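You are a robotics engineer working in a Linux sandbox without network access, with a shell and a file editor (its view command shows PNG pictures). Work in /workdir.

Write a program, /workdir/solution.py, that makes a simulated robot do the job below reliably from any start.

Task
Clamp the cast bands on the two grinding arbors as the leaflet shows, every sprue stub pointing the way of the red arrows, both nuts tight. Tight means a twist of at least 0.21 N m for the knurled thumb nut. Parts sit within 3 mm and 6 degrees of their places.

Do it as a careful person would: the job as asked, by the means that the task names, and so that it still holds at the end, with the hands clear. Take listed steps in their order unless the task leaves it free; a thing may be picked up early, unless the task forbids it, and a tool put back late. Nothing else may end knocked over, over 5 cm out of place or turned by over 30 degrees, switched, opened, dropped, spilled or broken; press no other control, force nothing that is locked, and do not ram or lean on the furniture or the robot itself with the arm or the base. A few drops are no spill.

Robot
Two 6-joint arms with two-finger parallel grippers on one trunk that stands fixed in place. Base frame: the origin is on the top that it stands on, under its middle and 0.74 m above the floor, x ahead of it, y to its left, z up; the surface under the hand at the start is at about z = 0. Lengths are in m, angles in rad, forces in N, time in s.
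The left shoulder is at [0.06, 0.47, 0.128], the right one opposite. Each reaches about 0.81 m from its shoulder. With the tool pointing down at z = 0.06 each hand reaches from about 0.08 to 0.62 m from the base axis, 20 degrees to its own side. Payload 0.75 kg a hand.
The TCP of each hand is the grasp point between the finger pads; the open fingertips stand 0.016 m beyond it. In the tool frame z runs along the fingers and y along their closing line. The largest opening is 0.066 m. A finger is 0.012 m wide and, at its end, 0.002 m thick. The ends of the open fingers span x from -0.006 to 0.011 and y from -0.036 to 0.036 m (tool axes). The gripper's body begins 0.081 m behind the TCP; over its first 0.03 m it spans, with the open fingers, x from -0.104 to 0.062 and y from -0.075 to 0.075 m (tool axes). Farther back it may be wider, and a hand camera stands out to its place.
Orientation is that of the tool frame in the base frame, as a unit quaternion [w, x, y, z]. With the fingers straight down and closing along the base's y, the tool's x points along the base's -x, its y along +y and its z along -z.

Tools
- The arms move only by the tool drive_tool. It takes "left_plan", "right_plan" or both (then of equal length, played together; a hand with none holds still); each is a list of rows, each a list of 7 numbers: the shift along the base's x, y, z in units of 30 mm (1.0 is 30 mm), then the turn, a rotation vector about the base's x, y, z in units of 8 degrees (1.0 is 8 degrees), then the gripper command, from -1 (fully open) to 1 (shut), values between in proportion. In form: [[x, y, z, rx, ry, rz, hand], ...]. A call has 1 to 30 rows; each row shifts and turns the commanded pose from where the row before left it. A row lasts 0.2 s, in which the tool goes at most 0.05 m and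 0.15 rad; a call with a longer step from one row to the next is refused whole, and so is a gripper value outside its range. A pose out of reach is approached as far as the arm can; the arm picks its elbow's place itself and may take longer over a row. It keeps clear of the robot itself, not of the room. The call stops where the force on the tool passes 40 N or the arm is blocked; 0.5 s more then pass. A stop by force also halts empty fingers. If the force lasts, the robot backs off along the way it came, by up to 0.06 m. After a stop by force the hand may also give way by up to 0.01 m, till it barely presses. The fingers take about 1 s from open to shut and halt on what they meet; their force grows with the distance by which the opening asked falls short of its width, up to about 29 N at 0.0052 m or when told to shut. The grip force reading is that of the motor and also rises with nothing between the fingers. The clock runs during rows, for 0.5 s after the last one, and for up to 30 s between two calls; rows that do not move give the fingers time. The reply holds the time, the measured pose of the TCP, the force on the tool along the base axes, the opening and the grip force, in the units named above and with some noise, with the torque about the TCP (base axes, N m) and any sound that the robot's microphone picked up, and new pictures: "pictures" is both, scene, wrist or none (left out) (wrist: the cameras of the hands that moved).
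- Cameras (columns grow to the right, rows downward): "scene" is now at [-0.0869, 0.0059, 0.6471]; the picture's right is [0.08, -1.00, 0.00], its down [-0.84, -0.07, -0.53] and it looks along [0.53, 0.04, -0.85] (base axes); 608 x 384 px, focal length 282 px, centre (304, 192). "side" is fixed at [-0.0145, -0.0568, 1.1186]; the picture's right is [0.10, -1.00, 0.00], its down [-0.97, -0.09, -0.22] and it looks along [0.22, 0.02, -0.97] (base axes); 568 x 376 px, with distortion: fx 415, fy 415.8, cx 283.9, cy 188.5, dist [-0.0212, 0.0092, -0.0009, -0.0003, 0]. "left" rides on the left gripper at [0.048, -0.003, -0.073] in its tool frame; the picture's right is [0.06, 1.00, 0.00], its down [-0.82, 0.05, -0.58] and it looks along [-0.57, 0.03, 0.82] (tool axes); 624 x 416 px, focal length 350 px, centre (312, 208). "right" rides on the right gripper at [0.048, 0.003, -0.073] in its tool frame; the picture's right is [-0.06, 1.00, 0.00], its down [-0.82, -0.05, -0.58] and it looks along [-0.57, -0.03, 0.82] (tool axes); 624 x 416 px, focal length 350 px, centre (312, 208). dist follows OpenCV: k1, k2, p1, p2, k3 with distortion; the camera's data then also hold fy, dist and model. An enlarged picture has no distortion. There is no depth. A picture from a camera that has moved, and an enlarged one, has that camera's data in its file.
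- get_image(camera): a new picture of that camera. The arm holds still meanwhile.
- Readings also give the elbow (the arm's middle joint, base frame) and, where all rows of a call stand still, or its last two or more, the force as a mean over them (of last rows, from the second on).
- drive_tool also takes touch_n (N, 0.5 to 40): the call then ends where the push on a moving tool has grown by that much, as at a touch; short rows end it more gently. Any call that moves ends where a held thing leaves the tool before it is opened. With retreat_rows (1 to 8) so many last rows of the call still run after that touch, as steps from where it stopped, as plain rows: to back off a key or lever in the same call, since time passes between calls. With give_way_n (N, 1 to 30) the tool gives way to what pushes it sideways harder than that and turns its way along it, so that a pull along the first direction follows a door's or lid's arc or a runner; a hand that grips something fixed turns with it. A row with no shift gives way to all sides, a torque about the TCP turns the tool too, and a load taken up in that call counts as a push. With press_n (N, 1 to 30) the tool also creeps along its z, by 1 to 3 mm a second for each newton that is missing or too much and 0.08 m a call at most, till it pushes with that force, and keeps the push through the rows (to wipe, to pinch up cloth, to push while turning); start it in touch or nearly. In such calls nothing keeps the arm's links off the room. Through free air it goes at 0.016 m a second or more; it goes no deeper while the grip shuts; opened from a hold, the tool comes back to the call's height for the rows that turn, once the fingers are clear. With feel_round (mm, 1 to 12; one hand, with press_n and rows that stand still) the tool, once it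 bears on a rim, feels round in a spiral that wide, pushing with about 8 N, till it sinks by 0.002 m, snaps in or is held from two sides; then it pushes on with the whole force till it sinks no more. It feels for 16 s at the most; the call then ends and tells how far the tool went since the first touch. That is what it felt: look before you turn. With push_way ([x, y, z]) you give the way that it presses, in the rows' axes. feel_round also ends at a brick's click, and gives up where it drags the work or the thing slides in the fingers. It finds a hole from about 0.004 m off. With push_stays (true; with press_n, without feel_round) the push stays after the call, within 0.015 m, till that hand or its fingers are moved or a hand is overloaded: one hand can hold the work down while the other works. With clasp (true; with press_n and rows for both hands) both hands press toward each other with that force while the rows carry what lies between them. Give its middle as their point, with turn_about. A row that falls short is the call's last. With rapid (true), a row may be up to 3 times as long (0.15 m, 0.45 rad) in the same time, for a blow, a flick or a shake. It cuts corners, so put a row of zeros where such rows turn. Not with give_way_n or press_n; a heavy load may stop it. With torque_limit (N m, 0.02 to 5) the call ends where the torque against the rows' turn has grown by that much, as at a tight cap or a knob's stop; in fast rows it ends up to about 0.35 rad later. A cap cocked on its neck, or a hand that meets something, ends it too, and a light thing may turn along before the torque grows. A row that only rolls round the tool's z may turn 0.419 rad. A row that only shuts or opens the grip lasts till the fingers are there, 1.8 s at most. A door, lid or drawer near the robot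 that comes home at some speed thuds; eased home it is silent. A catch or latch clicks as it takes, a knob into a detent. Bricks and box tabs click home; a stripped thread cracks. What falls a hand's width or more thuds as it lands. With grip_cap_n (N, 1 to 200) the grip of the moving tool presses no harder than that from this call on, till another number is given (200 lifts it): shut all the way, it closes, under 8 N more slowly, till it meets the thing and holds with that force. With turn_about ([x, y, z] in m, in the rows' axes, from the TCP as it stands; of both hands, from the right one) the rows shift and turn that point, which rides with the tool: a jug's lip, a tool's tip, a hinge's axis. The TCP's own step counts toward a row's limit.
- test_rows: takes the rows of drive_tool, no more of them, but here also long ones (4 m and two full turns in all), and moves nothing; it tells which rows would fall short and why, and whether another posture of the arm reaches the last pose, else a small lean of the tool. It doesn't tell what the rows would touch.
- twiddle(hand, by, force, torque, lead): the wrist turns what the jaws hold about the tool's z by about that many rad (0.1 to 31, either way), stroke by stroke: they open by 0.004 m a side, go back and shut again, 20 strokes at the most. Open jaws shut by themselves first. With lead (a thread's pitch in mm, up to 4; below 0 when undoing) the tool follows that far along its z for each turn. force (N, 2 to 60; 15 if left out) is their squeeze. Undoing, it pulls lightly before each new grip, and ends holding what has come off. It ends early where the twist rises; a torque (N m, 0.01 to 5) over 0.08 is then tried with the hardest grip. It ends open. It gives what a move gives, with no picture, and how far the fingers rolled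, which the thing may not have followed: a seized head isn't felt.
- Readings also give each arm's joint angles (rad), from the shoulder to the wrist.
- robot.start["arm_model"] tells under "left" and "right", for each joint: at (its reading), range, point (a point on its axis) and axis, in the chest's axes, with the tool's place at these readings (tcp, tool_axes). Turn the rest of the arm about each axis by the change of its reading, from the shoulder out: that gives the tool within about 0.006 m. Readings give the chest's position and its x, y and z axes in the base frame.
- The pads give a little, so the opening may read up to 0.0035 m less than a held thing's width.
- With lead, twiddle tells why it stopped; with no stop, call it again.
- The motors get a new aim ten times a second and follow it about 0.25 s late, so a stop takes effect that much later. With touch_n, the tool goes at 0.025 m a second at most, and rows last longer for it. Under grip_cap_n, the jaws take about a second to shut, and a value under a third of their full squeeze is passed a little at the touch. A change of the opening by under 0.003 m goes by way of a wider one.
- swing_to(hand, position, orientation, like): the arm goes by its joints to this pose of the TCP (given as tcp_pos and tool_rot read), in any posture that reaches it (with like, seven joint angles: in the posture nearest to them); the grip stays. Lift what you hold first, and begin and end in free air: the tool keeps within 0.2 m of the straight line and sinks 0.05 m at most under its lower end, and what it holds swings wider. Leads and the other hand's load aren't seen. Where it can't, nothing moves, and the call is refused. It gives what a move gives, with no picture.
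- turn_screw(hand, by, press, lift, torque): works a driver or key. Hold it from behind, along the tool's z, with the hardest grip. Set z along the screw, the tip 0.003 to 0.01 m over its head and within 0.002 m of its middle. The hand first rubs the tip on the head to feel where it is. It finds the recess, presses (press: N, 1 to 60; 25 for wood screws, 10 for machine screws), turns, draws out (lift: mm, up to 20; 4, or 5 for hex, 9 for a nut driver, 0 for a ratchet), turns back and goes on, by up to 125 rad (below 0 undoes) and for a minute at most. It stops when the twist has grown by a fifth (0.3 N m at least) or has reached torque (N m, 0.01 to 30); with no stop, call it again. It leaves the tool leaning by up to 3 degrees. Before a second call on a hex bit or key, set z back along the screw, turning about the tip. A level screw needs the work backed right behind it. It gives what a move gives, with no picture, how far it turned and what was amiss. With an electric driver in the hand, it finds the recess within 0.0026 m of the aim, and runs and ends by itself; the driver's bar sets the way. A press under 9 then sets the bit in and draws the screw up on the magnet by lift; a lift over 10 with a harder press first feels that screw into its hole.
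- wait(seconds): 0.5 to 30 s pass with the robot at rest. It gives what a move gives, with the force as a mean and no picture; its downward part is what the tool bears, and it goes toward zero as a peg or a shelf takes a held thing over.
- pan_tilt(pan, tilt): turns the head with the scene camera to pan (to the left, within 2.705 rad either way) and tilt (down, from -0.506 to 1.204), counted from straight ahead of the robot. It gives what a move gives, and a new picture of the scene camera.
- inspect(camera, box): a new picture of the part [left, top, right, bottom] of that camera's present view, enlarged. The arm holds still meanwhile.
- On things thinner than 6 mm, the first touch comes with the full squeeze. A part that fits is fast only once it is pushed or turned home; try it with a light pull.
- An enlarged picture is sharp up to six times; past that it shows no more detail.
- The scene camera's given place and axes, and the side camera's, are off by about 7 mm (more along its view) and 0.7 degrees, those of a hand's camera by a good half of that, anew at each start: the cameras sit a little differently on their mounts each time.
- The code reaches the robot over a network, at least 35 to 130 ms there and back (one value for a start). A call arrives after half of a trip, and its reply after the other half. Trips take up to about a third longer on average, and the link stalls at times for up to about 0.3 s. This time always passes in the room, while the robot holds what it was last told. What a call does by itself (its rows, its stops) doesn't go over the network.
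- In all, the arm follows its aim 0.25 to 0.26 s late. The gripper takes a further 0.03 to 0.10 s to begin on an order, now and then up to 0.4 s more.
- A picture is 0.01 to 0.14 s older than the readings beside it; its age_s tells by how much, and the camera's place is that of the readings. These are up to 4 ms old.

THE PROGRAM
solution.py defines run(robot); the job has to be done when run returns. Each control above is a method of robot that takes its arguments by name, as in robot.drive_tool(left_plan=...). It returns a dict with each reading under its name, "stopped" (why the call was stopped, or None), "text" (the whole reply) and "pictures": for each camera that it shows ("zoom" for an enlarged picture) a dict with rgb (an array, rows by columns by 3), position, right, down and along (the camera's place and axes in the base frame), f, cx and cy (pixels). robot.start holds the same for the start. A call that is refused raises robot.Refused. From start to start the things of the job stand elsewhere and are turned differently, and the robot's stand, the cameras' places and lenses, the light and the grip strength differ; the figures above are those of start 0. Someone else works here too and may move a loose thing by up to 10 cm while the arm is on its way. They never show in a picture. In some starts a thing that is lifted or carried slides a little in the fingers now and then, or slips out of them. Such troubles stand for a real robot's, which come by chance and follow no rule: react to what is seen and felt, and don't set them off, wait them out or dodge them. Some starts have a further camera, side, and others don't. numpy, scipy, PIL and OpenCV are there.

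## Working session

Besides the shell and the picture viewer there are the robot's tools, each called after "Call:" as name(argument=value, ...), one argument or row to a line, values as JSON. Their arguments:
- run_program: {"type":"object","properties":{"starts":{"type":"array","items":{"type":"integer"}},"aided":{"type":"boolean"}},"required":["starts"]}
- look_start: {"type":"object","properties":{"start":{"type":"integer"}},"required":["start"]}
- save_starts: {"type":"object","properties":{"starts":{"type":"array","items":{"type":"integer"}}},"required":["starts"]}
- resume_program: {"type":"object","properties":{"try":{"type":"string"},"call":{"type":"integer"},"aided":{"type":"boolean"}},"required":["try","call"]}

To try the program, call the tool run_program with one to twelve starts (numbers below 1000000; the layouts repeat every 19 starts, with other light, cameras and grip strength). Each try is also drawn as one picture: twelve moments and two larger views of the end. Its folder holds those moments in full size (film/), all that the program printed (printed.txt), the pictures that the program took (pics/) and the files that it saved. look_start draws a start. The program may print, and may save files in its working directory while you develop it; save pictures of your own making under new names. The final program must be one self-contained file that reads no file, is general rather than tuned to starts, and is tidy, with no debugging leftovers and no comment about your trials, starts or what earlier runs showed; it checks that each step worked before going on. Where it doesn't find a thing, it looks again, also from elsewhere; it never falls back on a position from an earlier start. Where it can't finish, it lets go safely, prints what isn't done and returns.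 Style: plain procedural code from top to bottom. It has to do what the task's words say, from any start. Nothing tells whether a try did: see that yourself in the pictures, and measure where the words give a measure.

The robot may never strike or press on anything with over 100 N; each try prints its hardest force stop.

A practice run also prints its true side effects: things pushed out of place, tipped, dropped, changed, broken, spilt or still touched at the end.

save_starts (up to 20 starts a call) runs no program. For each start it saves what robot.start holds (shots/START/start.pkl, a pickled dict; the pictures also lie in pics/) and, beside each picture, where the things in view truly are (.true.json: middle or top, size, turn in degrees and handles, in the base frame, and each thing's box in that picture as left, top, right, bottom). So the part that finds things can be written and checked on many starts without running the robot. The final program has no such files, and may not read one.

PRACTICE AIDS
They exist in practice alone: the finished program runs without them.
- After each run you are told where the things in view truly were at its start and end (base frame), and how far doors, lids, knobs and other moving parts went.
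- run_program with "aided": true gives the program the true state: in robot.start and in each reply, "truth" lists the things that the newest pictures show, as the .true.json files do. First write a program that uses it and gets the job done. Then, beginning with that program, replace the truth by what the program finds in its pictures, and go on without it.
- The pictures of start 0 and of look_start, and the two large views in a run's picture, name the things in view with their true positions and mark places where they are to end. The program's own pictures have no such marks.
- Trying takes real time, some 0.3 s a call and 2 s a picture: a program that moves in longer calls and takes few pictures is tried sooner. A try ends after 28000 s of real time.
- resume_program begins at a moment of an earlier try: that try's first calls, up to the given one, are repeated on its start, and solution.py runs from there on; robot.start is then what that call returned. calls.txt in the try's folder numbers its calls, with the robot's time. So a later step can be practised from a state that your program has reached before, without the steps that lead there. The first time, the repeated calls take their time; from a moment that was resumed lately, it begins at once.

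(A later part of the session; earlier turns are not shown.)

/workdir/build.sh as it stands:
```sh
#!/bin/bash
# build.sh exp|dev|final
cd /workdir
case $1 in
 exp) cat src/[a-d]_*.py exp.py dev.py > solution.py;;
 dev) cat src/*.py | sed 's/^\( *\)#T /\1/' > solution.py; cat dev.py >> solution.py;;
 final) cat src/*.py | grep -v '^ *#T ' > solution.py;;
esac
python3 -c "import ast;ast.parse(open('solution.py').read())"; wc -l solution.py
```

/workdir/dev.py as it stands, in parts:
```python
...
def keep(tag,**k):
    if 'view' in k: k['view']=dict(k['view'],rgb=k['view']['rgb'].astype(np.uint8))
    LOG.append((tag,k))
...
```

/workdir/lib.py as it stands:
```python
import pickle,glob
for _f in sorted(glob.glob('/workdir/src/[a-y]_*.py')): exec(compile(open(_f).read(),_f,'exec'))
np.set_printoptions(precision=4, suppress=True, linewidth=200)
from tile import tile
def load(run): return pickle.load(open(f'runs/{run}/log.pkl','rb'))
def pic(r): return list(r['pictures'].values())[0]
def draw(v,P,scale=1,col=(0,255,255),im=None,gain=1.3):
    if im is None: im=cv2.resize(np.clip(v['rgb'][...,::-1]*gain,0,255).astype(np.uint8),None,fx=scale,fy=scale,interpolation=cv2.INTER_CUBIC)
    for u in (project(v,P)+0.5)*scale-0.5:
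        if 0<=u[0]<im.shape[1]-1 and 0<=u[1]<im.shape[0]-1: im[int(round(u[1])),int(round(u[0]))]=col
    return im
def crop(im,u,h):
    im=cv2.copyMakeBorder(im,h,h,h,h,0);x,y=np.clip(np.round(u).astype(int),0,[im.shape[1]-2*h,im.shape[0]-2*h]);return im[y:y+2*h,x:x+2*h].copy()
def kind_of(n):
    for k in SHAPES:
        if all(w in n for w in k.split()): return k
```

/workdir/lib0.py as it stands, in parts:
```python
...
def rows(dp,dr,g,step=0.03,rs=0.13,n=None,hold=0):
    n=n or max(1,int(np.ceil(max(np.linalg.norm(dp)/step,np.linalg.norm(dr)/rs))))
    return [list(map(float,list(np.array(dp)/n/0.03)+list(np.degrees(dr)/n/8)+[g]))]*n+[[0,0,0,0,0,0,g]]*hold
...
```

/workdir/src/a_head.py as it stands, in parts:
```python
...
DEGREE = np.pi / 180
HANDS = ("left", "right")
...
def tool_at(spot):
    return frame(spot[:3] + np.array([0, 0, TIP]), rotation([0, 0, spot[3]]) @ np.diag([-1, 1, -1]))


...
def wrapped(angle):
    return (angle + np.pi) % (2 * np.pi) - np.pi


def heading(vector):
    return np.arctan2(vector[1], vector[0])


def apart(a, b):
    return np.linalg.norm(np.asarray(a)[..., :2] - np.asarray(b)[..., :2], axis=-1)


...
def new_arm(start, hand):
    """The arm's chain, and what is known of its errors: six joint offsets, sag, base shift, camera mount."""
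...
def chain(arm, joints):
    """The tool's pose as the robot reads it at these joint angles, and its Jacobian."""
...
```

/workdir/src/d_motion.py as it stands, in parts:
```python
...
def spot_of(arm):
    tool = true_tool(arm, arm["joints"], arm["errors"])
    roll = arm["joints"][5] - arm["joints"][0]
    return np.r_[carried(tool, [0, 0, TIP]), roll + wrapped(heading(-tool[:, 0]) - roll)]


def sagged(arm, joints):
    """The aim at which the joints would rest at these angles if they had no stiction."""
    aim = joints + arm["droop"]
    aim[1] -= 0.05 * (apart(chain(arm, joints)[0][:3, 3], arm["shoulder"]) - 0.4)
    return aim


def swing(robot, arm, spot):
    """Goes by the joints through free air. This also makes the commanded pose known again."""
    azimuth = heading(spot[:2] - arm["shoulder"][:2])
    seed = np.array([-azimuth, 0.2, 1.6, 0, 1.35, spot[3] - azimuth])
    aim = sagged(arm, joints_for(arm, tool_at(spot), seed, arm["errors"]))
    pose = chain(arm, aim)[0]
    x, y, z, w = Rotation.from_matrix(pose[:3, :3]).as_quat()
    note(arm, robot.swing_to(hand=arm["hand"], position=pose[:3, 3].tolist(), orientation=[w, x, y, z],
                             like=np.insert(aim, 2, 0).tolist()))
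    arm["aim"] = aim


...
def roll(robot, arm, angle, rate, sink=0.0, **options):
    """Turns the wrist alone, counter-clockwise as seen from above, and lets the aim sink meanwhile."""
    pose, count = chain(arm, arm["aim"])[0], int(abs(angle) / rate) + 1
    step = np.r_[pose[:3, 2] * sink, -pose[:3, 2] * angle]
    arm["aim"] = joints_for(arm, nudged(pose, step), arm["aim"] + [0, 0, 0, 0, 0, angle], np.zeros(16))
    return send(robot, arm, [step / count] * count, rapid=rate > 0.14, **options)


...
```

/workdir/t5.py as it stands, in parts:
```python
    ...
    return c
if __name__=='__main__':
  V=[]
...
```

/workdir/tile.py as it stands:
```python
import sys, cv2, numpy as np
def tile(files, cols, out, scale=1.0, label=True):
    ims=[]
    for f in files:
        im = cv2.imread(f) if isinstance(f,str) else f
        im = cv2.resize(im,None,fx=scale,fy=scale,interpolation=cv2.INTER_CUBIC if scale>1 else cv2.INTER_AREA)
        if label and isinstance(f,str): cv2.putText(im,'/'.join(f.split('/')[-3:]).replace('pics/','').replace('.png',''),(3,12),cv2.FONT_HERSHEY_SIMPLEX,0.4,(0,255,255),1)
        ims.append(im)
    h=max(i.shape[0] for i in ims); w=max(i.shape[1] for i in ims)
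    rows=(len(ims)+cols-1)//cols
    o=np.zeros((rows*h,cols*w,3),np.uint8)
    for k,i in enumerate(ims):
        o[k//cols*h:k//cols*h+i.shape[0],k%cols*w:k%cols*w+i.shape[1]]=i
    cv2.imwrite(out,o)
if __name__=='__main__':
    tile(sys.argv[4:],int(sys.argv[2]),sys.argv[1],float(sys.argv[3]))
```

View /workdir/runs/012_start0/film.png

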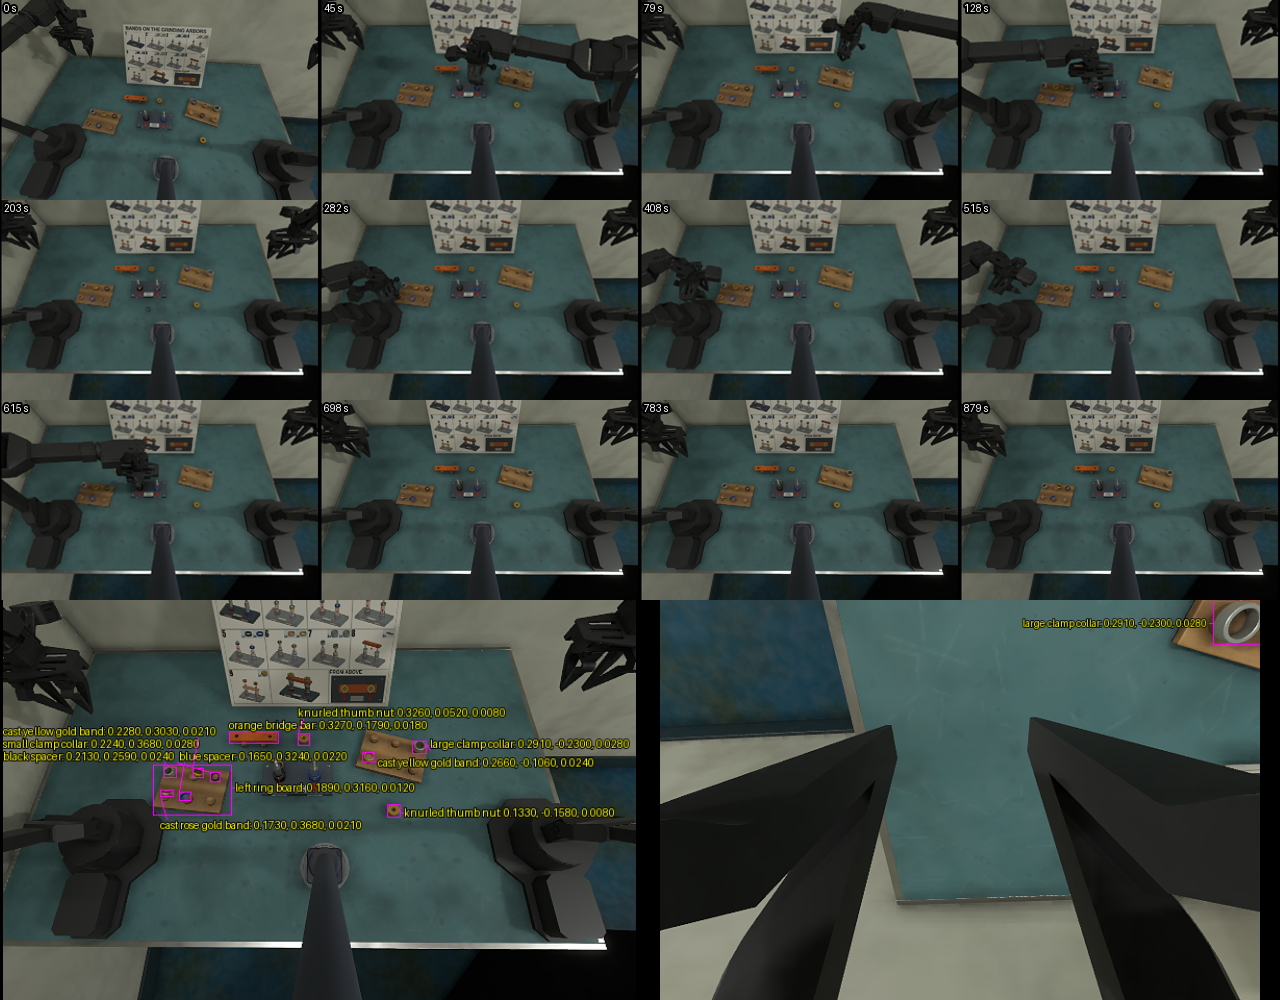

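```bash
cd /workdir && cat > tv.py <<'EOF'
import sys,re
# tv.py RUN [from to] [all]: compact trace
L=open(f'runs/{sys.argv[1]}/trace.txt').read().split('\n')
a,b=(int(sys.argv[2]),int(sys.argv[3])) if len(sys.argv)>3 else (0,99999)
full=len(sys.argv)>4
n=0
for l in L:
    m=re.match(r'  #(\d+)',l)
    if m: n=int(m.group(1))
    if not a<=n<=b: continue
    l=l.replace('np.float64','').replace('drive ','')
    l=re.sub(r'\s+',' ',l).replace('[ ','[').replace(' ]',']').strip()
    l=re.sub(r'(\d+\.\d\d)\d+',r'\1',l) if not l.startswith(('#','=')) else l
    if m and not full:
        k=re.search(r'left \[(.*)\]',l); big=k and max(abs(float(x)) for x in k.group(1).split())>5
        txt=re.search(r'gap [\d.]+ [\d.]+ (.*?)(\||$)',l)
        if not big and not (txt and txt.group(1).strip()): continue
    if l.startswith('travel') and not full and float(l.split()[2])>0.005: continue
    print(l[:260] if not l.startswith('stock') else l[:330])
EOF
python3 tv.py 012_start0 105 330; python3 -c "
from lib import *
s=pickle.load(open('shots/0/start.pkl','rb'))
for h in HANDS: print(new_arm(s,h)['axes'],new_arm(s,h)['range'].T)"
```

```text
placed yellow band [-0.6 -0.4 1.6 -0.1 -0. 0.] 0.96 0.89
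===== black spacer right [0.236 -0.171 0.021] attempt 0
locate black spacer [236.67 -171.64 23.87] lvl 0.02 score 0.60 sup 0.72 [(0.85), (0.73), (0.55)]
free [0.10 0.05 0.] 0.05
plan -50.00 -60.00 0.01 False
locate black spacer [237.51 -171.12 22.83] lvl 0.02 score 0.80 sup 0.89 [(1.1), (0.65), (0.48)]
===== black spacer left [0.1044 0.0546 0.] attempt 1
locate black spacer [102.59 54.85 1.77] lvl 0 score 0.40 sup 0.82 [(0.41), (0.73), (0.91)]
plan 59.45 50.00 0.02 True
locate black spacer [102.58 55.12 0.75] lvl 0 score 0.85 sup 0.71 [(0.43), (0.5), (0.96)]
held black spacer [3.57 0.26 16.64] change [1.9 0.3 -0.6 0. 1.2 -0.] [(0.99), (1.0)]
placed black spacer [0.2 0.1 0.5 0. -0.5 0.] 0.93 1
===== blue spacer right [0.309 -0.136 0.021] attempt 0
locate blue spacer [309.96 -136.59 23.73] lvl 0.02 score 0.97 sup 0.78 [(1.02), (0.74), (0.4)]
plan -0.00 0.0 0.02 True
locate blue spacer [310.54 -136.33 23.93] lvl 0.02 score 0.95 sup 0.81 [(1.04), (0.53), (0.41)]
held blue spacer [2.58 -0.06 16.75] change [-0.2 -0.1 0.2 -0.3 -0.8 -0.] [(0.99), (0.99)]
placed blue spacer [0.2 0.3 0.5 -0.2 -0.2 0.] 0.96 1
===== rose band left [0.158 0.369 0.021] attempt 0
locate rose band [162.95 368.98 23.72] lvl 0.02 score 0.83 sup 0.97 [(1.17), (0.98), (0.89)]
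stub -58.00 0.60
plan 122.00 -0.54 0.01 True
locate rose band [162.93 369.05 22.92] lvl 0.02 score 0.89 sup 0.94 [(1.18), (0.84), (0.57)]
stub -58.00 0.66
#179 283.2 l F [0.5, -1.6, 4.9] T 0.05 gap 0.0333 0.1 | to [161.3 371.6 31.5 122.] left [1.1 -0.6 -6.3 0.]
#180 284.2 l F [-0.4, -1.7, 4.1] T 0.07 gap 0.0333 0.1 | to [161.3 371.6 31.5 122.] left [1.1 -0.6 -6.3 0.]
#181 285.2 l F [-0.7, -0.8, 3.9] T 0.05 gap 0.0333 0.1 | to [161.3 371.6 31.5 122.] left [1.2 -0.6 -6.2 0.]
#182 286.3 l F [-1.1, -0.2, 2.6] T 0.06 gap 0.0333 0.0 | to [161.3 371.6 31.5 122.] left [1. -0.5 -5.9 0.]
#183 287.3 l F [-0.2, -0.1, 3.4] T 0.01 gap 0.0333 0.1 | to [161.3 371.6 31.5 122.] left [1. -0.5 -5.9 0.]
#184 288.4 l F [0.7, 0.0, 3.3] T 0.02 gap 0.0333 0.0 | to [161.3 371.6 23.7 122.] left [1.2 -0.7 -13.4 0.]
#185 289.8 l F [-0.4, -0.6, 2.2] T 0.06 gap 0.0333 0.0 | to [161.3 371.6 23.7 122.] left [2.5 -1.6 -15.1 0.1]
#186 291.5 l F [0.5, -1.0, 4.1] T -0.1 gap 0.0333 0.0 | to [161.3 371.6 23.7 122.] left [2.8 -1.1 -17.8 0.3]
#187 293.3 l F [-1.0, -1.4, 3.3] T 0.12 gap 0.0333 0.0 | to [161.3 371.6 23.7 122.] left [3.9 -3.3 -22. -0.1]
#188 294.1 l F [-2.6, -2.7, 3.9] T 0.06 gap 0.0333 0.1 | to [161.3 371.6 23.7 122.] left [3.9 -3.3 -22. -0.1]
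#190 297.0 l F [-0.1, 0.3, -6.2] T -0.08 gap 0.0333 0.0 | to [157.5 374.9 118. 122.1] left [-3.5 2.6 -24.1 -0.]
#191 301.5 l F [-6.8, -1.6, -4.7] T 0.12 gap 0.0333 0.0 | to [270. 450. 158. 0.] left [-4. 3.2 -15.7 -0.3]
stock bar(316,168)0.64 black(203,251)0.52 blue (150,313)0.73 large(276,-242)0.75 nut(119,-168)0.78 nut(315,41)0.75 rose (158,369)0.72 rose (144,259)0.67 small(217,362)0.79 yello(210,306)0.41 yello(252,-119)0.39
===== rose band left [0.158 0.369 0.021] attempt 1
#200 314.4 l F [5.1, -1.3, 3.3] T -0.12 gap 0.0333 0.1 | to [158. 369. 118. 0.] left [1. -1.1 13.1 0.]
locate rose band [162.71 368.95 23.70] lvl 0.02 score 0.81 sup 0.98 [(1.18), (0.99), (0.83)]
stub -58.00 0.59
plan 122.00 -0.54 0.01 True
#202 319.3 l F [-0.7, 1.8, -5.6] T -0.11 gap 0.0333 0.1 | to [161.2 371.5 118. 122.] left [1.9 -4.6 12.9 -0.8]
#203 320.5 l F [1.6, 1.3, 4.9] T -0.04 gap 0.0333 0.1 | to [161.2 371.5 39.6 122.] left [5.8 -6.4 -20.5 0.4]
locate rose band [163.14 369.56 23.35] lvl 0.02 score 0.85 sup 0.92 [(1.13), (0.92), (0.61)]
stub -58.00 0.58
#205 321.8 l F [0.3, -4.4, -7.9] T 0.12 gap 0.0333 0.1 | to [161.6 372.1 32. 122.] left [11.5 -10.7 -37.6 -0.2]
#206 322.7 l F [0.4, -2.1, -6.2] T 0.06 gap 0.0333 0.0 | to [161.6 372.1 32. 122.] left [13. -12.2 -41.4 -0.3]
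#207 323.7 l F [1.8, 0.6, 4.5] T -0.12 gap 0.0333 0.1 stopped in row 2 (left hand): the force on the tool passed its limit at 40 N (the readings are from after the stop); the commanded pose is now the measured one stops so far: 1, the hardest at 40 N stopped i
#208 324.6 l F [1.7, 0.7, 3.9] T -0.13 gap 0.0333 0.0 stops so far: 1, the hardest at 40 N | to [161.6 372.1 32. 122.] left [12.1 -12.1 -50.5 -0.3]
#209 326.8 l F [-0.8, -1.0, 5.3] T 0.1 gap 0.0333 0.1 stops so far: 1, the hardest at 40 N | to [161.6 372.1 32. 122.] left [12.9 -12.4 -51.3 -0.6]
#210 331.0 l F [-0.6, -0.4, 5.1] T 0.12 gap 0.0333 0.1 stops so far: 1, the hardest at 40 N | to [161.6 372.1 24.2 122.] left [15.2 -14.8 -59.6 -0.4]
#211 335.2 l F [-0.3, -0.4, 4.8] T 0.03 gap 0.0333 0.1 stops so far: 1, the hardest at 40 N | to [161.6 372.1 24.2 122.] left [16.7 -15.2 -59.3 -0.1]
#212 339.5 l F [0.1, -0.4, 4.6] T 0.01 gap 0.0333 0.1 stops so far: 1, the hardest at 40 N | to [161.6 372.1 24.2 122.] left [17.2 -15.5 -59.9 -0.]
#213 344.0 l F [0.1, 0.4, 5.3] T 0.02 gap 0.0333 0.0 stops so far: 1, the hardest at 40 N | to [161.6 372.1 24.2 122.] left [19.7 -15.9 -60.5 -0.]
#214 348.5 l F [1.3, 0.1, 4.1] T 0.0 gap 0.0333 0.0 stops so far: 1, the hardest at 40 N | to [161.6 372.1 24.2 122.] left [21.2 -16.4 -60.6 -0.2]
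#215 349.7 l F [0.7, 1.2, 3.9] T -0.02 gap 0.0333 0.1 stops so far: 1, the hardest at 40 N
#216 351.2 l F [-3.1, 3.0, -6.2] T -0.03 gap 0.0333 0.0 stops so far: 1, the hardest at 40 N | to [139.9 388.9 118. 122.2] left [9.2 -6. -62.3 -0.3]
#217 354.1 l F [-7.3, 4.3, -4.4] T 0.07 gap 0.0333 0.0 stops so far: 1, the hardest at 40 N | to [298.8 252.5 118. 122.5] left [17.1 -6. -44.4 0.3]
#218 358.8 l F [7.4, -1.8, 3.2] T 0.11 gap 0.0333 0.0 stops so far: 1, the hardest at 40 N | to [270. 450. 158. 0.] left [9.8 -4.2 -51.7 -0.3]
#219 359.7 swing l F [1.6, 1.3, 4.4] T -0.12 gap 0.0333 0.0 stops so far: 1, the hardest at 40 N
stock bar(316,168)0.64 black(203,251)0.52 blue (150,313)0.72 large(276,-242)0.74 nut(119,-168)0.78 nut(315,41)0.74 rose (158,369)0.71 rose (144,259)0.70 small(217,362)0.79 yello(210,306)0.41 yello(252,-119)0.39
===== rose band left [0.158 0.369 0.021] attempt 2
#227 372.8 l F [5.8, -1.4, 2.5] T -0.1 gap 0.0333 0.0 stops so far: 1, the hardest at 40 N | to [158. 369. 118. 0.] left [5.7 -2.5 28.8 1.]
locate rose band [162.47 368.75 23.65] lvl 0.02 score 0.87 sup 0.98 [(1.2), (1.01), (0.59)]
stub -58.00 0.63
plan 122.00 -0.54 0.01 True
#229 374.2 l F [5.4, -1.5, 2.7] T -0.08 gap 0.0333 0.0 stops so far: 1, the hardest at 40 N | to [160.9 371.3 118. 122.] left [9.9 -0.8 32.7 121.7]
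#230 375.1 l F [1.4, -3.7, 3.6] T 0.09 gap 0.0333 0.0 stops so far: 1, the hardest at 40 N
#231 375.9 l F [1.6, -2.7, 3.1] T 0.11 gap 0.0333 0.1 stops so far: 1, the hardest at 40 N | to [160.9 371.3 39.6 122.] left [10.9 -0.2 -44.8 122.7]
locate rose band [162.71 368.68 23.61] lvl 0.02 score 0.88 sup 1.0 [(1.21), (1.02), (0.8)]
stub -58.00 0.74
#233 382.7 l F [-0.7, -0.7, 4.6] T -0.09 gap 0.0333 0.1 stops so far: 1, the hardest at 40 N
#234 383.5 l F [-0.8, -1.3, 3.3] T -0.15 gap 0.0333 0.1 stops so far: 1, the hardest at 40 N | to [161.2 371.2 32.1 122.] left [14.5 -1.9 -52.8 140.]
#235 390.3 l F [3.2, -2.9, 4.0] T -0.15 gap 0.0333 0.0 stops so far: 1, the hardest at 40 N
#236 392.3 l F [0.4, -1.7, 3.5] T -0.13 gap 0.0333 0.1 stops so far: 1, the hardest at 40 N | to [161.2 371.2 32.1 122.] left [14.8 -5. -53.5 141.4]
#237 399.0 l F [1.3, 0.3, 4.5] T -0.08 gap 0.0333 0.0 stops so far: 1, the hardest at 40 N
#238 400.9 l F [-0.8, -0.2, 2.9] T -0.01 gap 0.0333 0.0 stops so far: 1, the hardest at 40 N | to [161.2 371.2 32.1 122.] left [15.2 -6.9 -52.9 149.5]
#239 407.6 l F [0.3, -1.2, 5.5] T -0.12 gap 0.0333 0.1 stops so far: 1, the hardest at 40 N
#240 409.8 l F [3.9, -1.0, 3.5] T -0.09 gap 0.0333 0.0 stops so far: 1, the hardest at 40 N | to [161.2 371.2 32.1 122.] left [16.4 -8. -53.4 155.2]
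#241 416.5 l F [1.9, -1.5, 4.3] T -0.12 gap 0.0333 0.1 stops so far: 1, the hardest at 40 N
#242 419.1 l F [0.7, -1.0, 5.1] T -0.06 gap 0.0333 0.0 stops so far: 1, the hardest at 40 N | to [161.2 371.2 32.1 122.] left [15.3 -9. -53.1 156.4]
#243 425.9 l F [1.6, -1.9, 3.6] T -0.11 gap 0.0333 0.0 stops so far: 1, the hardest at 40 N
#244 428.1 l F [4.3, -1.8, 3.4] T -0.12 gap 0.0333 0.1 stops so far: 1, the hardest at 40 N | to [161.2 371.2 24.3 122.] left [16.7 -11.3 -61.4 177.]
#245 433.2 l F [-2.6, 1.0, -6.1] T 0.09 gap 0.0333 0.1 stops so far: 1, the hardest at 40 N
#246 437.1 l F [1.1, -1.8, 3.8] T -0.14 gap 0.0333 0.0 stops so far: 1, the hardest at 40 N | to [161.2 371.2 24.3 122.] left [19.3 -12. -83.4 237.7]
#247 443.9 l F [0.7, -0.2, 4.5] T -0.07 gap 0.0333 0.0 stops so far: 1, the hardest at 40 N
#248 445.1 l F [1.4, -0.8, 4.2] T -0.08 gap 0.0333 0.1 stops so far: 1, the hardest at 40 N | to [161.2 371.2 24.3 122.] left [20.2 -11.3 -120.2 -8.4]
#249 446.1 l F [-3.5, 3.3, -5.6] T -0.08 gap 0.0333 0.0 stops so far: 1, the hardest at 40 N
#250 447.5 l F [1.6, -3.7, 4.0] T 0.14 gap 0.0333 0.1 stops so far: 1, the hardest at 40 N | to [161.2 371.2 24.3 122.] left [19.3 -12.1 -121.9 -8.7]
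#251 448.4 l F [-1.7, -0.4, -5.7] T 0.04 gap 0.0333 0.0 stops so far: 1, the hardest at 40 N
#252 450.1 l F [1.8, -5.5, 4.1] T 0.09 gap 0.0333 0.1 stops so far: 1, the hardest at 40 N | to [161.2 371.2 24.3 122.] left [18.3 -13.4 -135.8 -9.5]
#253 451.5 l F [1.9, -3.8, 3.4] T 0.08 gap 0.0333 0.0 stops so far: 1, the hardest at 40 N
travel 1 -1.00
#254 456.8 l F [-6.1, 0.0, -6.2] T 0.1 gap 0.0333 0.1 stops so far: 1, the hardest at 40 N | to [270. 450. 158. 0.] left [-1.3 5.3 -120.5 -9.2]
#255 458.0 swing l F [7.4, -1.2, 3.0] T 0.1 gap 0.0333 0.1 stops so far: 1, the hardest at 40 N
stock bar(316,168)0.64 black(203,251)0.51 blue (150,313)0.73 large(276,-242)0.75 nut(119,-168)0.78 nut(315,41)0.75 rose (158,369)0.71 rose (144,259)0.67 small(217,362)0.79 yello(210,306)0.41 yello(252,-119)0.38
===== rose band left [0.158 0.369 0.021] attempt 3
#263 470.9 l F [5.9, -2.4, 3.0] T -0.11 gap 0.0333 0.1 stops so far: 1, the hardest at 40 N | to [158. 369. 118. 0.] left [-4.1 -16.4 34.3 -3.3]
locate rose band [162.99 369.19 22.86] lvl 0.02 score 0.76 sup 0.95 [(1.15), (0.74), (0.37)]
stub -58.00 0.60
plan 122.00 -0.54 0.01 True
#265 472.2 l F [5.1, -1.6, 2.5] T -0.12 gap 0.0333 0.1 stops so far: 1, the hardest at 40 N | to [161.4 371.7 118. 122.] left [-0.6 -13.3 34. 118.8]
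#266 473.2 l F [0.5, 0.1, 2.1] T 0.06 gap 0.0333 0.0 stops so far: 1, the hardest at 40 N
#267 474.0 l F [-0.3, 1.1, 1.5] T 0.04 gap 0.0333 0.1 stops so far: 1, the hardest at 40 N | to [161.4 371.7 39.6 122.] left [-0.6 -13.4 -44.4 119.]
locate rose band [163.19 369.25 23.19] lvl 0.02 score 0.79 sup 1.0 [(1.19), (0.89), (0.84)]
stub -58.00 0.63
#269 480.5 l F [2.4, -0.2, 3.2] T -0.09 gap 0.0333 0.0 stops so far: 1, the hardest at 40 N
#270 481.3 l F [3.4, 0.4, 3.8] T -0.09 gap 0.0333 0.2 stops so far: 1, the hardest at 40 N | to [161.6 371.8 31.8 122.] left [1.8 -16.8 -52.8 143.6]
#271 488.3 l F [4.9, -1.8, 3.3] T -0.11 gap 0.0333 0.0 stops so far: 1, the hardest at 40 N
#272 490.5 l F [3.1, -0.4, 3.7] T -0.12 gap 0.0333 0.1 stops so far: 1, the hardest at 40 N | to [161.6 371.8 31.8 122.] left [1.5 -19. -53.2 144.7]
#273 497.2 l F [2.1, 0.5, 4.3] T -0.1 gap 0.0333 0.0 stops so far: 1, the hardest at 40 N
#274 499.2 l F [3.1, -1.0, 4.1] T -0.06 gap 0.0333 0.0 stops so far: 1, the hardest at 40 N | to [161.6 371.8 31.8 122.] left [3.3 -18.8 -52.4 152.4]
#275 506.0 l F [0.7, 0.3, 4.0] T -0.12 gap 0.0333 0.0 stops so far: 1, the hardest at 40 N
#276 508.4 l F [2.2, 0.5, 3.3] T -0.1 gap 0.0333 0.1 stops so far: 1, the hardest at 40 N | to [161.6 371.8 31.8 122.] left [2.7 -19.4 -52.9 157.1]
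#277 515.2 l F [1.6, -0.8, 5.5] T -0.11 gap 0.0333 0.0 stops so far: 1, the hardest at 40 N
#278 518.0 l F [1.9, 0.2, 4.3] T -0.11 gap 0.0333 0.1 stops so far: 1, the hardest at 40 N | to [161.6 371.8 31.8 122.] left [2.6 -19.6 -52.7 159.7]
#279 524.8 l F [1.2, -0.8, 4.3] T -0.11 gap 0.0333 0.2 stops so far: 1, the hardest at 40 N
#280 527.2 l F [3.3, -1.1, 4.1] T -0.14 gap 0.0333 0.1 stops so far: 1, the hardest at 40 N | to [161.6 371.8 24. 122.] left [4.2 -23.1 -59.7 182.4]
#281 531.9 l F [1.0, 0.2, -4.5] T 0.15 gap 0.0333 0.0 stops so far: 1, the hardest at 40 N
#282 536.2 l F [1.3, -0.3, 3.5] T -0.11 gap 0.0333 0.0 stops so far: 1, the hardest at 40 N | to [161.6 371.8 24. 122.] left [4.1 -22.6 -71.7 214.5]
#283 542.9 l F [0.5, -1.2, 4.4] T -0.14 gap 0.0333 0.1 stops so far: 1, the hardest at 40 N
#284 543.7 l F [0.6, -1.5, 3.1] T -0.12 gap 0.0333 0.0 stops so far: 1, the hardest at 40 N | to [161.6 371.8 24. 122.] left [-1.2 -25.2 -109.3 -16.7]
#285 544.7 l F [-4.2, 1.8, -4.7] T -0.07 gap 0.0333 0.1 stops so far: 1, the hardest at 40 N
#286 545.7 l F [0.4, -2.5, 2.3] T 0.11 gap 0.0333 0.0 stops so far: 1, the hardest at 40 N | to [161.6 371.8 24. 122.] left [-3.4 -28.1 -116.5 -18.8]
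#287 546.6 l F [-4.8, -0.3, -5.0] T 0.09 gap 0.0333 0.0 stops so far: 1, the hardest at 40 N
#288 547.8 l F [2.5, 0.3, 5.0] T 0.05 gap 0.0333 0.0 stops so far: 1, the hardest at 40 N | to [161.6 371.8 24. 122.] left [-10. -31. -135. -21.6]
#289 549.1 l F [3.3, -1.3, 3.8] T 0.08 gap 0.0333 0.1 stops so far: 1, the hardest at 40 N
#290 550.4 l F [-4.5, -0.1, -5.8] T -0.03 gap 0.0333 0.0 stops so far: 1, the hardest at 40 N | to [270. 450. 158. 0.] left [69.7 39.4 -78.9 -152.8]
#291 553.4 swing l F [0.4, -0.8, 3.3] T 0.09 gap 0.0333 0.0 stops so far: 1, the hardest at 40 N
stock bar(316,168)0.64 black(203,251)0.52 blue (150,313)0.72 large(276,-242)0.74 nut(119,-168)0.78 nut(315,41)0.75 rose (144,259)0.71 rose (158,369)0.71 small(217,362)0.79 yello(210,306)0.41 yello(252,-119)0.38
===== rose band left [0.144 0.259 0.021] attempt 4
#299 566.8 l F [-1.5, 7.7, -0.7] T -0.09 gap 0.0333 0.1 stops so far: 1, the hardest at 40 N | to [144. 259. 118. 0.] left [14.6 -16.3 63.5 -2.]
locate rose band [146.36 258.05 22.70] lvl 0.02 score 0.39 sup 0.97 [(1.06), (0.7), (0.45)]
stub 96.50 0.69
plan -83.50 -0.54 0.01 True
#301 570.7 l F [-4.2, 5.7, -1.2] T 0.07 gap 0.0333 0.0 stops so far: 1, the hardest at 40 N | to [146.7 255.1 118. -83.5] left [11.6 -17.3 61.2 -1.7]
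#302 572.0 l F [-2.8, 2.4, 4.6] T 0.03 gap 0.0326 0.1 stopped in row 4 (left hand): the force on the tool passed its limit at 46 N (the readings are from after the stop); the commanded pose is now the measured one stops so far: 2, the hardest at 46 N stopped i
locate rose band [145.81 258.36 22.11] lvl 0.02 score 0.74 sup 0.94 [(1.15), (0.6), (0.56)]
stub 97.00 0.57
#304 574.3 l F [-4.5, 5.6, -0.6] T 0.09 gap 0.0331 0.1 stops so far: 2, the hardest at 46 N | to [146.2 255.4 30.7 -83.] left [-1.7 2.2 8. 0.1]
#305 575.5 l F [0.3, 1.6, -7.0] T -0.01 gap 0.0331 0.1 stops so far: 2, the hardest at 46 N | to [146.2 255.4 30.7 -83.] left [-1.3 3.7 5.7 0.4]
#306 576.6 l F [5.0, -6.0, -2.1] T -0.1 gap 0.0331 0.0 stops so far: 2, the hardest at 46 N | to [146.2 255.4 30.7 -83.] left [0.7 -0.1 5.2 -0.1]
#307 577.6 l F [-1.1, -0.4, -5.1] T 0.03 gap 0.0331 0.1 stops so far: 2, the hardest at 46 N | to [146.2 255.4 30.7 -83.] left [1.1 0.8 5.2 0.1]
#308 578.7 l F [0.4, 0.6, -6.2] T -0.03 gap 0.0331 0.1 stops so far: 2, the hardest at 46 N | to [146.2 255.4 30.7 -83.] left [-1.6 1.7 3.6 0.1]
#309 579.9 l F [1.0, 0.5, 3.0] T -0.13 gap 0.0331 0.0 stops so far: 2, the hardest at 46 N | to [146.2 255.4 22.9 -83.] left [1.3 -1.4 3.5 0.4]
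#310 581.2 l F [0.3, 1.7, -5.8] T -0.07 gap 0.0331 0.0 stops so far: 2, the hardest at 46 N | to [146.2 255.4 22.9 -83.] left [-0.1 0.6 0.6 -0.2]
#311 582.8 l F [-1.0, -0.2, -1.2] T 0.05 gap 0.02 29.1 stops so far: 2, the hardest at 46 N
#312 584.5 l F [1.5, 1.9, -6.7] T -0.11 gap 0.02 29.1 stops so far: 2, the hardest at 46 N | to [146.2 254.3 38.8 -82.7] left [-1.1 3. 4.2 -0.]
#313 586.5 l F [1.2, 0.8, -6.8] T -0.09 gap 0.02 29.0 stops so far: 2, the hardest at 46 N | to [147.3 251.3 118. -82.7] left [-7.5 18.1 11.2 -0.1]
#314 589.8 l F [-3.2, 10.6, -1.7] T -0.08 gap 0.02 29.3 stops so far: 2, the hardest at 46 N | to [172. 95.7 118. -0.5] left [-9.6 12.3 28.4 1.4]
stub 0.63
held rose band [3.60 0.21 16.15] change [0. 0.2 -0.3 0.1 0.6 1.5] [(0.96), (0.74)]
#316 591.4 l F [-4.8, 7.6, -2.4] T 0.12 gap 0.02 29.1 stops so far: 2, the hardest at 46 N | to [210.6 95.2 108.4 1.2] left [-2.2 18.2 21.3 1.2]
#317 592.7 l F [3.5, -12.5, -3.6] T -0.1 gap 0.0201 28.9 stops so far: 2, the hardest at 46 N | to [210.6 95.2 108.4 1.2] left [-6.6 19.1 26.2 0.9]
#318 594.1 l F [6.3, -14.9, -1.7] T -0.08 gap 0.0201 28.8 stops so far: 2, the hardest at 46 N | to [210.6 95.2 108.4 1.2] left [-8.7 18.9 24.2 0.7]
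#319 595.6 l F [7.0, -17.5, -1.6] T 0.1 gap 0.0201 29.6 stops so far: 2, the hardest at 46 N | to [210.6 95.2 108.4 1.2] left [-11.5 18. 25.4 0.4]
#320 597.0 l F [9.5, -16.3, -4.0] T -0.02 gap 0.0201 29.0 stops so far: 2, the hardest at 46 N | to [210.6 95.2 108.4 1.2] left [-11.9 17.9 26.3 0.3]
#321 598.5 l F [9.6, -11.9, 2.5] T -0.19 gap 0.0201 29.1 stops so far: 2, the hardest at 46 N | to [210.6 95.2 73.4 1.2] left [-18.9 8.3 16.8 -0.5]
#322 600.1 l F [11.1, -14.9, -4.0] T 0.07 gap 0.0201 29.4 stops so far: 2, the hardest at 46 N | to [210.6 95.2 73.4 1.2] left [-18.9 6.7 20.8 -1.1]
#323 601.8 l F [9.7, -11.6, -3.2] T 0.06 gap 0.0198 29.1 stops so far: 2, the hardest at 46 N | to [210.6 95.2 73.4 1.2] left [-17.9 5.1 20.6 -1.4]
#324 603.5 l F [9.1, -10.3, -5.8] T 0.08 gap 0.0198 29.0 stops so far: 2, the hardest at 46 N | to [210.6 95.2 73.4 1.2] left [-17. 4. 22.4 -1.3]
#325 605.2 l F [7.8, -7.8, -7.0] T 0.1 gap 0.0198 28.7 stops so far: 2, the hardest at 46 N | to [210.6 95.2 73.4 1.2] left [-16.9 3.1 23.1 -1.1]
#326 607.1 l F [10.1, -15.9, -1.3] T 0.04 gap 0.0198 28.9 stops so far: 2, the hardest at 46 N | to [210.6 95.2 55.2 1.2] left [-17.3 4.6 14.9 -1.5]
#327 608.5 l F [9.3, -11.9, 3.4] T -0.01 gap 0.0198 29.0 stops so far: 2, the hardest at 46 N | to [210.6 95.2 40.5 1.2] left [-18.6 2.7 8.9 -1.6]
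#328 610.2 l F [12.3, -14.7, 1.1] T 0.08 gap 0.0198 28.8 stops so far: 2, the hardest at 46 N | to [210.6 95.2 40.5 1.2] left [-19.7 2.3 10.5 -1.7]
#329 611.6 l F [2.8, -6.4, 0.5] T -0.08 gap 0.0333 0.1 stops so far: 2, the hardest at 46 N
#330 613.5 l F [-1.4, 2.0, -5.4] T 0.1 gap 0.0333 0.1 stops so far: 2, the hardest at 46 N | to [218.9 96.1 118. 1.8] left [-11.7 15.7 23.9 -0.4]
[[ 0.      0.     -1.    ]
 [ 0.2618  0.9651  0.    ]
 [ 0.2618  0.9651  0.    ]
 [-0.9628  0.2612 -0.0687]
 [ 0.2618  0.9651  0.0004]
 [ 0.0194 -0.0056  0.9998]] [[-3.0543 -1.8151  0.0349 -3.0543 -1.8326 -3.0543]
 [ 3.0543  1.2217  3.1067  3.0543  2.1991  3.0543]]
[[ 0.      0.      1.    ]
 [-0.0044  1.      0.    ]
 [-0.0044  1.      0.    ]
 [ 0.9506  0.0042  0.3103]
 [-0.0038  1.     -0.002 ]
 [-0.0163 -0.0021 -0.9999]] [[-3.0543 -1.8151  0.0349 -3.0543 -1.8326 -3.0543]
 [ 3.0543  1.2217  3.1067  3.0543  2.1991  3.0543]]
```

```bash
cd /workdir && python3 - <<'EOF'
import re
s=open('src/d_motion.py').read()
s=s.replace('roll = arm["joints"][5] - arm["joints"][0]','roll = arm["side"] * (arm["joints"][5] - arm["joints"][0])')
s=s.replace('seed = np.array([-azimuth, 0.2, 1.6, 0, 1.35, spot[3] - azimuth])','seed = np.array([-arm["side"] * azimuth, 0.2, 1.6, 0, 1.35, arm["side"] * (spot[3] - azimuth)])')
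s=s.replace('arm["aim"] + [0, 0, 0, 0, 0, angle]','arm["aim"] + [0, 0, 0, 0, 0, arm["side"] * angle]')
open('src/d_motion.py','w').write(s)
EOF
cat > exp.py <<'EOF'
def run(robot):
    arm=new_arm(robot.start,'left')
    out=[]
    def probe(spots):
        p=chain(arm,arm['aim'])[0]; rows=[]; y0=0
        for s in spots:
            q=tool_at(np.array(s)); rows.append([*((q[:3,3]-p[:3,3])/0.03),0,0,(s[3]-y0)/(8*DEGREE),-1]); p=q; y0=s[3]
        try: r=robot.r.test_rows(left_plan=[[float(x) for x in w] for w in rows])
        except robot.Refused as e: return str(e)
        return {k:v for k,v in r.items() if k!='pictures'}
    swing(robot,arm,np.array([0.25,0.35,0.2,0]))
    for az in (-45,-85):
      for r in (0.11,0.125,0.14,0.16,0.18,0.2,0.22):
        for rel in (0,45,90,120,145,168,-45,-90,-120,-145,-168):
            xy=arm['shoulder'][:2]+r*np.array([np.cos(az*DEGREE),np.sin(az*DEGREE)]); yaw=(az+rel)*DEGREE
            out.append((az,r,rel,probe([[0.25,0.35,0.2,yaw/2+0.0],[*(arm['shoulder'][:2]+0.25*(xy-arm['shoulder'][:2])/r),0.16,yaw]]+[[*xy,z,yaw] for z in (0.16,0.12,0.1,0.08,0.06,0.04,0.03,0.02,0.01,0.0)])))
    for r in (0.06,0.08,0.1,0.12,0.14,0.16):
        for d in (0,45,90):
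          for yaw in (-225,-180,-135,-90,-45,0,45,90):
            xy=r*np.array([np.cos(d*DEGREE),np.sin(d*DEGREE)]); yaw*=DEGREE
            out.append(('mast',r,(d,round(yaw/DEGREE)),probe([[0.25,0.35,0.2,yaw/2],[0.25,0.15,0.16,yaw]]+[[*xy,z,yaw] for z in (0.16,0.12,0.1,0.08,0.06,0.04,0.03,0.02,0.01,0.0)])))
    keep('probe',out=out)
EOF
./build.sh exp; cat > g1.py <<'EOF'
from lib import *
L=load('012_start0');G=[k for t,k in L if t=='glide']
s=pickle.load(open('shots/0/start.pkl','rb'))
for h in HANDS:
    arm=new_arm(s,h);arm['droop']=np.zeros(6)
    g=[k for k in G[:118] if k['hand']==h and k['free'] and np.abs(k['q']-k['want']).max()<0.02]
    print(h,len(g))
    for j in range(6):
        w=np.array([k['ways'][j] for k in g]);d=np.array([(k['aim']-sagged(arm,k['q']))[j] for k in g]);dist=np.array([k['dist'] for k in g])
        print(j,*['%s n%d %.1f±%.1f'%(n,m.sum(),1000*d[m].mean(),1000*d[m].std()) for n,m in (('+long',(w>0)&(dist>.05)),('+short',(w>0)&(dist<=.05)),('-long',(w<0)&(dist>.05)),('-short',(w<0)&(dist<=.05))) if m.sum()],sep=' | ')
    print(g[-1]['droop']*1000,g[-1]['st']*1000)
EOF
python3 g1.py
```

```text
695 solution.py
left 33
0 | +long n8 4.1±1.7 | +short n7 4.6±3.1 | -long n7 -3.3±4.0 | -short n10 -2.7±2.8
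1 | +long n9 -6.4±2.9 | +short n11 -6.4±3.5 | -long n7 -25.9±4.3 | -short n6 -26.5±1.8
2 | +long n6 -2.1±2.0 | +short n12 -2.2±1.5 | -long n10 -20.8±4.0 | -short n5 -18.5±2.2
3 | +long n5 1.5±2.0 | +short n6 -0.1±2.4 | -long n4 0.8±0.7 | -short n3 -0.7±1.7
4 | +long n9 3.5±2.9 | +short n3 0.9±1.6 | -long n7 -0.9±3.8 | -short n14 0.5±2.9
5 | +long n7 3.8±3.6 | +short n7 5.1±5.5 | -long n5 -5.7±3.8 | -short n9 -5.6±4.1
[  0.9653 -16.6696  -9.6873   0.1167   1.5586  -2.8063] [2.1987 8.5318 8.0572 0.4    4.349  4.6188]
right 51
0 | +long n13 1.7±3.0 | +short n17 3.3±1.8 | -long n9 -3.2±3.6 | -short n7 -3.8±2.0
1 | +long n16 -5.3±3.7 | +short n17 -5.2±4.3 | -long n9 -25.7±4.8 | -short n9 -28.4±3.5
2 | +long n7 0.3±3.4 | +short n20 -2.6±4.5 | -long n18 -19.2±6.2 | -short n5 -16.1±5.3
3 | +long n4 0.3±0.9 | +short n7 2.6±1.6 | -long n9 -0.1±1.8 | -short n8 -1.6±2.1
4 | +long n16 1.2±5.5 | +short n4 1.6±3.0 | -long n9 -0.4±4.3 | -short n22 -0.6±3.2
5 | +long n12 5.4±3.4 | +short n8 3.9±4.5 | -long n5 -0.8±7.1 | -short n9 -5.4±3.1
[ -0.9377 -10.7715 -13.402    0.5571   0.2367   2.6318] [ 2.2298 12.25    8.7656  1.5798  0.7     1.8593]
```

Call:
run_program(
  starts=[0],
)

```text
start 0: the program ran to its end; ended at 42 s after 299 calls; force stops 0; side effects: none; picture: runs/013_start0/film.png
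truly, at the start (base frame, m): cast rose gold band middle [0.169, 0.377, 0.024], turned -57.0 degrees; blue spacer middle [0.161, 0.324, 0.024], turned 150.0 degrees; cast rose gold band middle [0.154, 0.271, 0.024], turned 97.0 degrees; small clamp collar middle [0.227, 0.371, 0.028], turned -32.0 degrees; cast yellow gold band middle [0.222, 0.317, 0.024], turned 21.0 degrees; black spacer middle [0.213, 0.262, 0.024], turned 174.0 degrees; cast yellow gold band middle [0.267, -0.106, 0.024], turned 64.0 degrees; black spacer middle [0.25, -0.16, 0.024], turned 11.0 degrees; cast yellow gold band middle [0.233, -0.214, 0.024], turned -142.0 degrees; blue spacer middle [0.323, -0.124, 0.024], turned -65.0 degrees; cast rose gold band middle [0.307, -0.179, 0.024], turned -118.0 degrees; large clamp collar middle [0.292, -0.23, 0.028], turned 89.0 degrees; orange bridge bar middle [0.327, 0.179, 0.018], turned -91.0 degrees; knurled thumb nut middle [0.326, 0.052, 0.008], turned -29.0 degrees; knurled thumb nut middle [0.133, -0.158, 0.008], turned -95.0 degrees; left ring board middle [0.19, 0.32, 0.012], turned -97.0 degrees
truly, at the end (base frame, m): cast rose gold band middle [0.169, 0.377, 0.024], turned -57.0 degrees; blue spacer middle [0.161, 0.324, 0.024], turned 150.0 degrees; cast rose gold band middle [0.154, 0.271, 0.024], turned 97.0 degrees; small clamp collar middle [0.227, 0.371, 0.028], turned -32.0 degrees; cast yellow gold band middle [0.222, 0.317, 0.024], turned 21.0 degrees; black spacer middle [0.213, 0.262, 0.024], turned 174.0 degrees; cast yellow gold band middle [0.267, -0.106, 0.024], turned 64.0 degrees; black spacer middle [0.25, -0.16, 0.024], turned 11.0 degrees; cast yellow gold band middle [0.233, -0.214, 0.024], turned -142.0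 degrees; blue spacer middle [0.323, -0.124, 0.024], turned -65.0 degrees; cast rose gold band middle [0.307, -0.179, 0.024], turned -118.0 degrees; large clamp collar middle [0.292, -0.23, 0.028], turned 89.0 degrees; orange bridge bar middle [0.327, 0.179, 0.018], turned -91.0 degrees; knurled thumb nut middle [0.326, 0.052, 0.008], turned -29.0 degrees; knurled thumb nut middle [0.133, -0.158, 0.008], turned -95.0 degrees; left ring board middle [0.19, 0.32, 0.012], turned -97.0 degrees
```

```bash
cd /workdir && python3 - <<'EOF'
from lib import *
out=load('013_start0')[-1][1]['out']
print(out[0]);print(out[27]);print(out[-1]);print(out[154])
EOF
```

```text
(-45, 0.11, 0, {'stopped': None, 'text': "left hand would fall short: row 6, 7, 8, 9, 10, 11, 12 (row 6: the arm would meet the robot's body; short by 0.006 m and 0.0 rad; no clear posture reaches the last pose from here)", 'left hand would fall short': "row 6, 7, 8, 9, 10, 11, 12 (row 6: the arm would meet the robot's body; short by 0.006 m and 0.0 rad; no clear posture reaches the last pose from here)"})
(-45, 0.14, 168, {'stopped': None, 'text': "left hand would fall short: row 11, 12 (row 11: the arm would meet the robot's body; short by 0.005 m and 0.0 rad; no clear posture reaches the last pose from here; it does with the tool turned by [0.052, 0.262, 0.0] rad about the base axes)", 'left hand would fall short': "row 11, 12 (row 11: the arm would meet the robot's body; short by 0.005 m and 0.0 rad; no clear posture reaches the last pose from here; it does with the tool turned by [0.052, 0.262, 0.0] rad about the base axes)"})
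('mast', 0.16, (90, 90), {'stopped': None, 'text': 'left hand would fall short: row 3, 4, 5, 6, 7, 8, 9, 10, 11, 12 (row 3: joint 6 at its end (1 is at the shoulder); short by 0.086 m and 0.017 rad; another posture of the arm reaches the last pose)', 'left hand would fall short': 'row 3, 4, 5, 6, 7, 8, 9, 10, 11, 12 (row 3: joint 6 at its end (1 is at the shoulder); short by 0.086 m and 0.017 rad; another posture of the arm reaches the last pose)'})
('mast', 0.06, (0, -225), {'stopped': None, 'text': "left hand would fall short: row 7, 8, 9, 10, 11, 12 (row 7: the arm would meet the robot's body; short by 0.009 m and 0.0 rad; no clear posture reaches the last pose from here)", 'left hand would fall short': "row 7, 8, 9, 10, 11, 12 (row 7: the arm would meet the robot's body; short by 0.009 m and 0.0 rad; no clear posture reaches the last pose from here)"})
```

```bash
cd /workdir && cat > g2.py <<'EOF'
from lib import *
import re
out=load('013_start0')[-1][1]['out']
Z=[200,160,160,120,100,80,60,40,30,20,10,0]
def lim(o):
    m=re.search(r'\(row (\d+): (.*?); short by ([\d.]+) m',o['text'])
    if not m: return '   .  '
    n=int(m.group(1)); return '%4d%s '%(Z[n-1]+1000*float(m.group(3)),'b' if 'body' in m.group(2) else 'j' if 'joint' in m.group(2) else '?')
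if __name__=='__main__':
  rels=(0,45,90,120,145,168,-45,-90,-120,-145,-168)
  print('         ',*['%4d  '%r for r in rels],sep='')
  for i in range(0,154,11): print('%4d %.3f'%out[i][:2],*[lim(o[3]) for o in out[i:i+11]],sep='')
  print('          ',*['%4d  '%r for r in (-225,-180,-135,-90,-45,0,45,90)],sep='')
  for i in range(154,len(out),8): print('%.2f %3d  '%(out[i][1],out[i][2][0]),*[lim(o[3]) for o in out[i:i+8]],sep='')
  print([o[3]['text'] for o in out if 'short' not in o[3]['text']][0])
  print(set(re.sub(r'[\d.]+','',o[3]['text'].split('(row')[-1].split(';')[0]) for o in out))
EOF
python3 g2.py
```

```text
            0    45    90   120   145   168   -45   -90  -120  -145  -168  
 -45 0.110  86b   86b   91b   90b   84b   85b   89b   89b   84b   85b   85b 
 -45 0.125  56b   86b   86b   84b   84b   54b   84b   85b   84b   85b   74b 
 -45 0.140   .    86b   86b   84b   58b   15b   84b   85b   84b   74b   29b 
 -45 0.160   .    52b   64b   57b    .     .    35b   63b   58b   34b    .  
 -45 0.180   .     .     .    15b    .     .     .     .    15b    .     .  
 -45 0.200   .     .     .     .     .     .     .     .     .     .     .  
 -45 0.220   .     .     .     .     .     .     .     .     .     .     .  
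 -85 0.110  89b   91b   91b   91b   90b   90b   90b   91b   90b   90b   83b 
 -85 0.125  45b   90b   91b   91b   90b   69b   90b   91b   90b   75b   51b 
 -85 0.140   .    62b   91b   90b   71b   25b   89b   89b   72b   47b   11b 
 -85 0.160   .    24b   52b   53b   32b    .    44b   47b   37b    .     .  
 -85 0.180   .     .     .     .     .     .     .     .     .     .     .  
 -85 0.200   .     .     .     .     .     .     .     .     .     .     .  
 -85 0.220   .     .     .     .     .     .     .     .     .     .     .  
          -225  -180  -135   -90   -45     0    45    90  
0.06   0    69b  169b   72b  108b   89b   66b   83b  205j 
0.06  45   133b  165b  152b  110b  125b   81b   75b  217j 
0.06  90   180b  164b  205b   87b  175b  167b  160b  257j 
0.08   0    35b  121b   35b   61b   49b   12b   49b  181j 
0.08  45    75b   38b  124b   35b   61b   48b   16b  200j 
0.08  90   165b  126b  193b  102b  154b  113b   49b  253j 
0.10   0     .    62b    .    20b    .     .     .    20b 
0.10  45    21b    .    80b    .    21b    .     .   183j 
0.10  90     .    22b  178b  108b    .    21b    .   251j 
0.12   0     .     .     .     .     .     .     .     .  
0.12  45     .     .    17b    .     .     .     .   167j 
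0.12  90     .     .     .    70b    .     .     .   249j 
0.14   0     .     .     .     .     .     .     .     .  
0.14  45     .     .     .     .     .     .     .     .  
0.14  90     .     .     .     .     .     .     .   246j 
0.16   0     .     .     .     .     .     .     .     .  
0.16  45     .     .     .     .     .     .     .     .  
0.16  90     .     .     .     .     .     .     .   246j 
every row is in reach
{' : joint  at its end ( is at the shoulder)', 'every row is in reach', " : the arm would meet the robot's body"}
```

```bash
cd /workdir && ls shots/0 shots/0/pics && python3 - <<'EOF'
from lib import *
import json
for s in range(19):
    T={}
    for f in glob.glob(f'shots/{s}/pics/*.true.json'):
        d=json.load(open(f))
        for t in (d if isinstance(d,list) else d.get('things',d)):
            p=t.get('middle') or t.get('top')
            if p: T[(t['name'],tuple(p))]=t
    rows=[]
    for (n,p),t in T.items():
        k=kind_of(n)
        if k and 'board' not in n:
            sh=np.array([0.06,0.47*np.sign(p[1])]);r=apart(p,sh);tw=[v for kk,v in t.items() if 'turn' in kk][0]
            rows.append((r,k,wrapped(2*(tw*DEGREE-heading(np.array(p[:2])-sh)))/2/DEGREE,apart(p,[0,0]),p))
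    rows.sort()
    print(s,len(rows),*['%s %.0f (%.0f)'%(k[:6],r*1000,a) for r,k,a,_,_ in rows if r<0.2],'| mast %.0f'%(1000*min(x[3] for x in rows)),'| xmax %.0f'%(1000*max(x[4][0] for x in rows)))
EOF
```

```text
shots/0:
pics
start.pkl

shots/0/pics:
000_left.json
000_left.png
000_left.true.json
000_right.json
000_right.png
000_right.true.json
000_scene.json
000_scene.png
000_scene.true.json
000_side.json
000_side.png
000_side.true.jsonTraceback (most recent call last):
  File "<stdin>", line 17, in <module>
ValueError: min() iterable argument is empty
```

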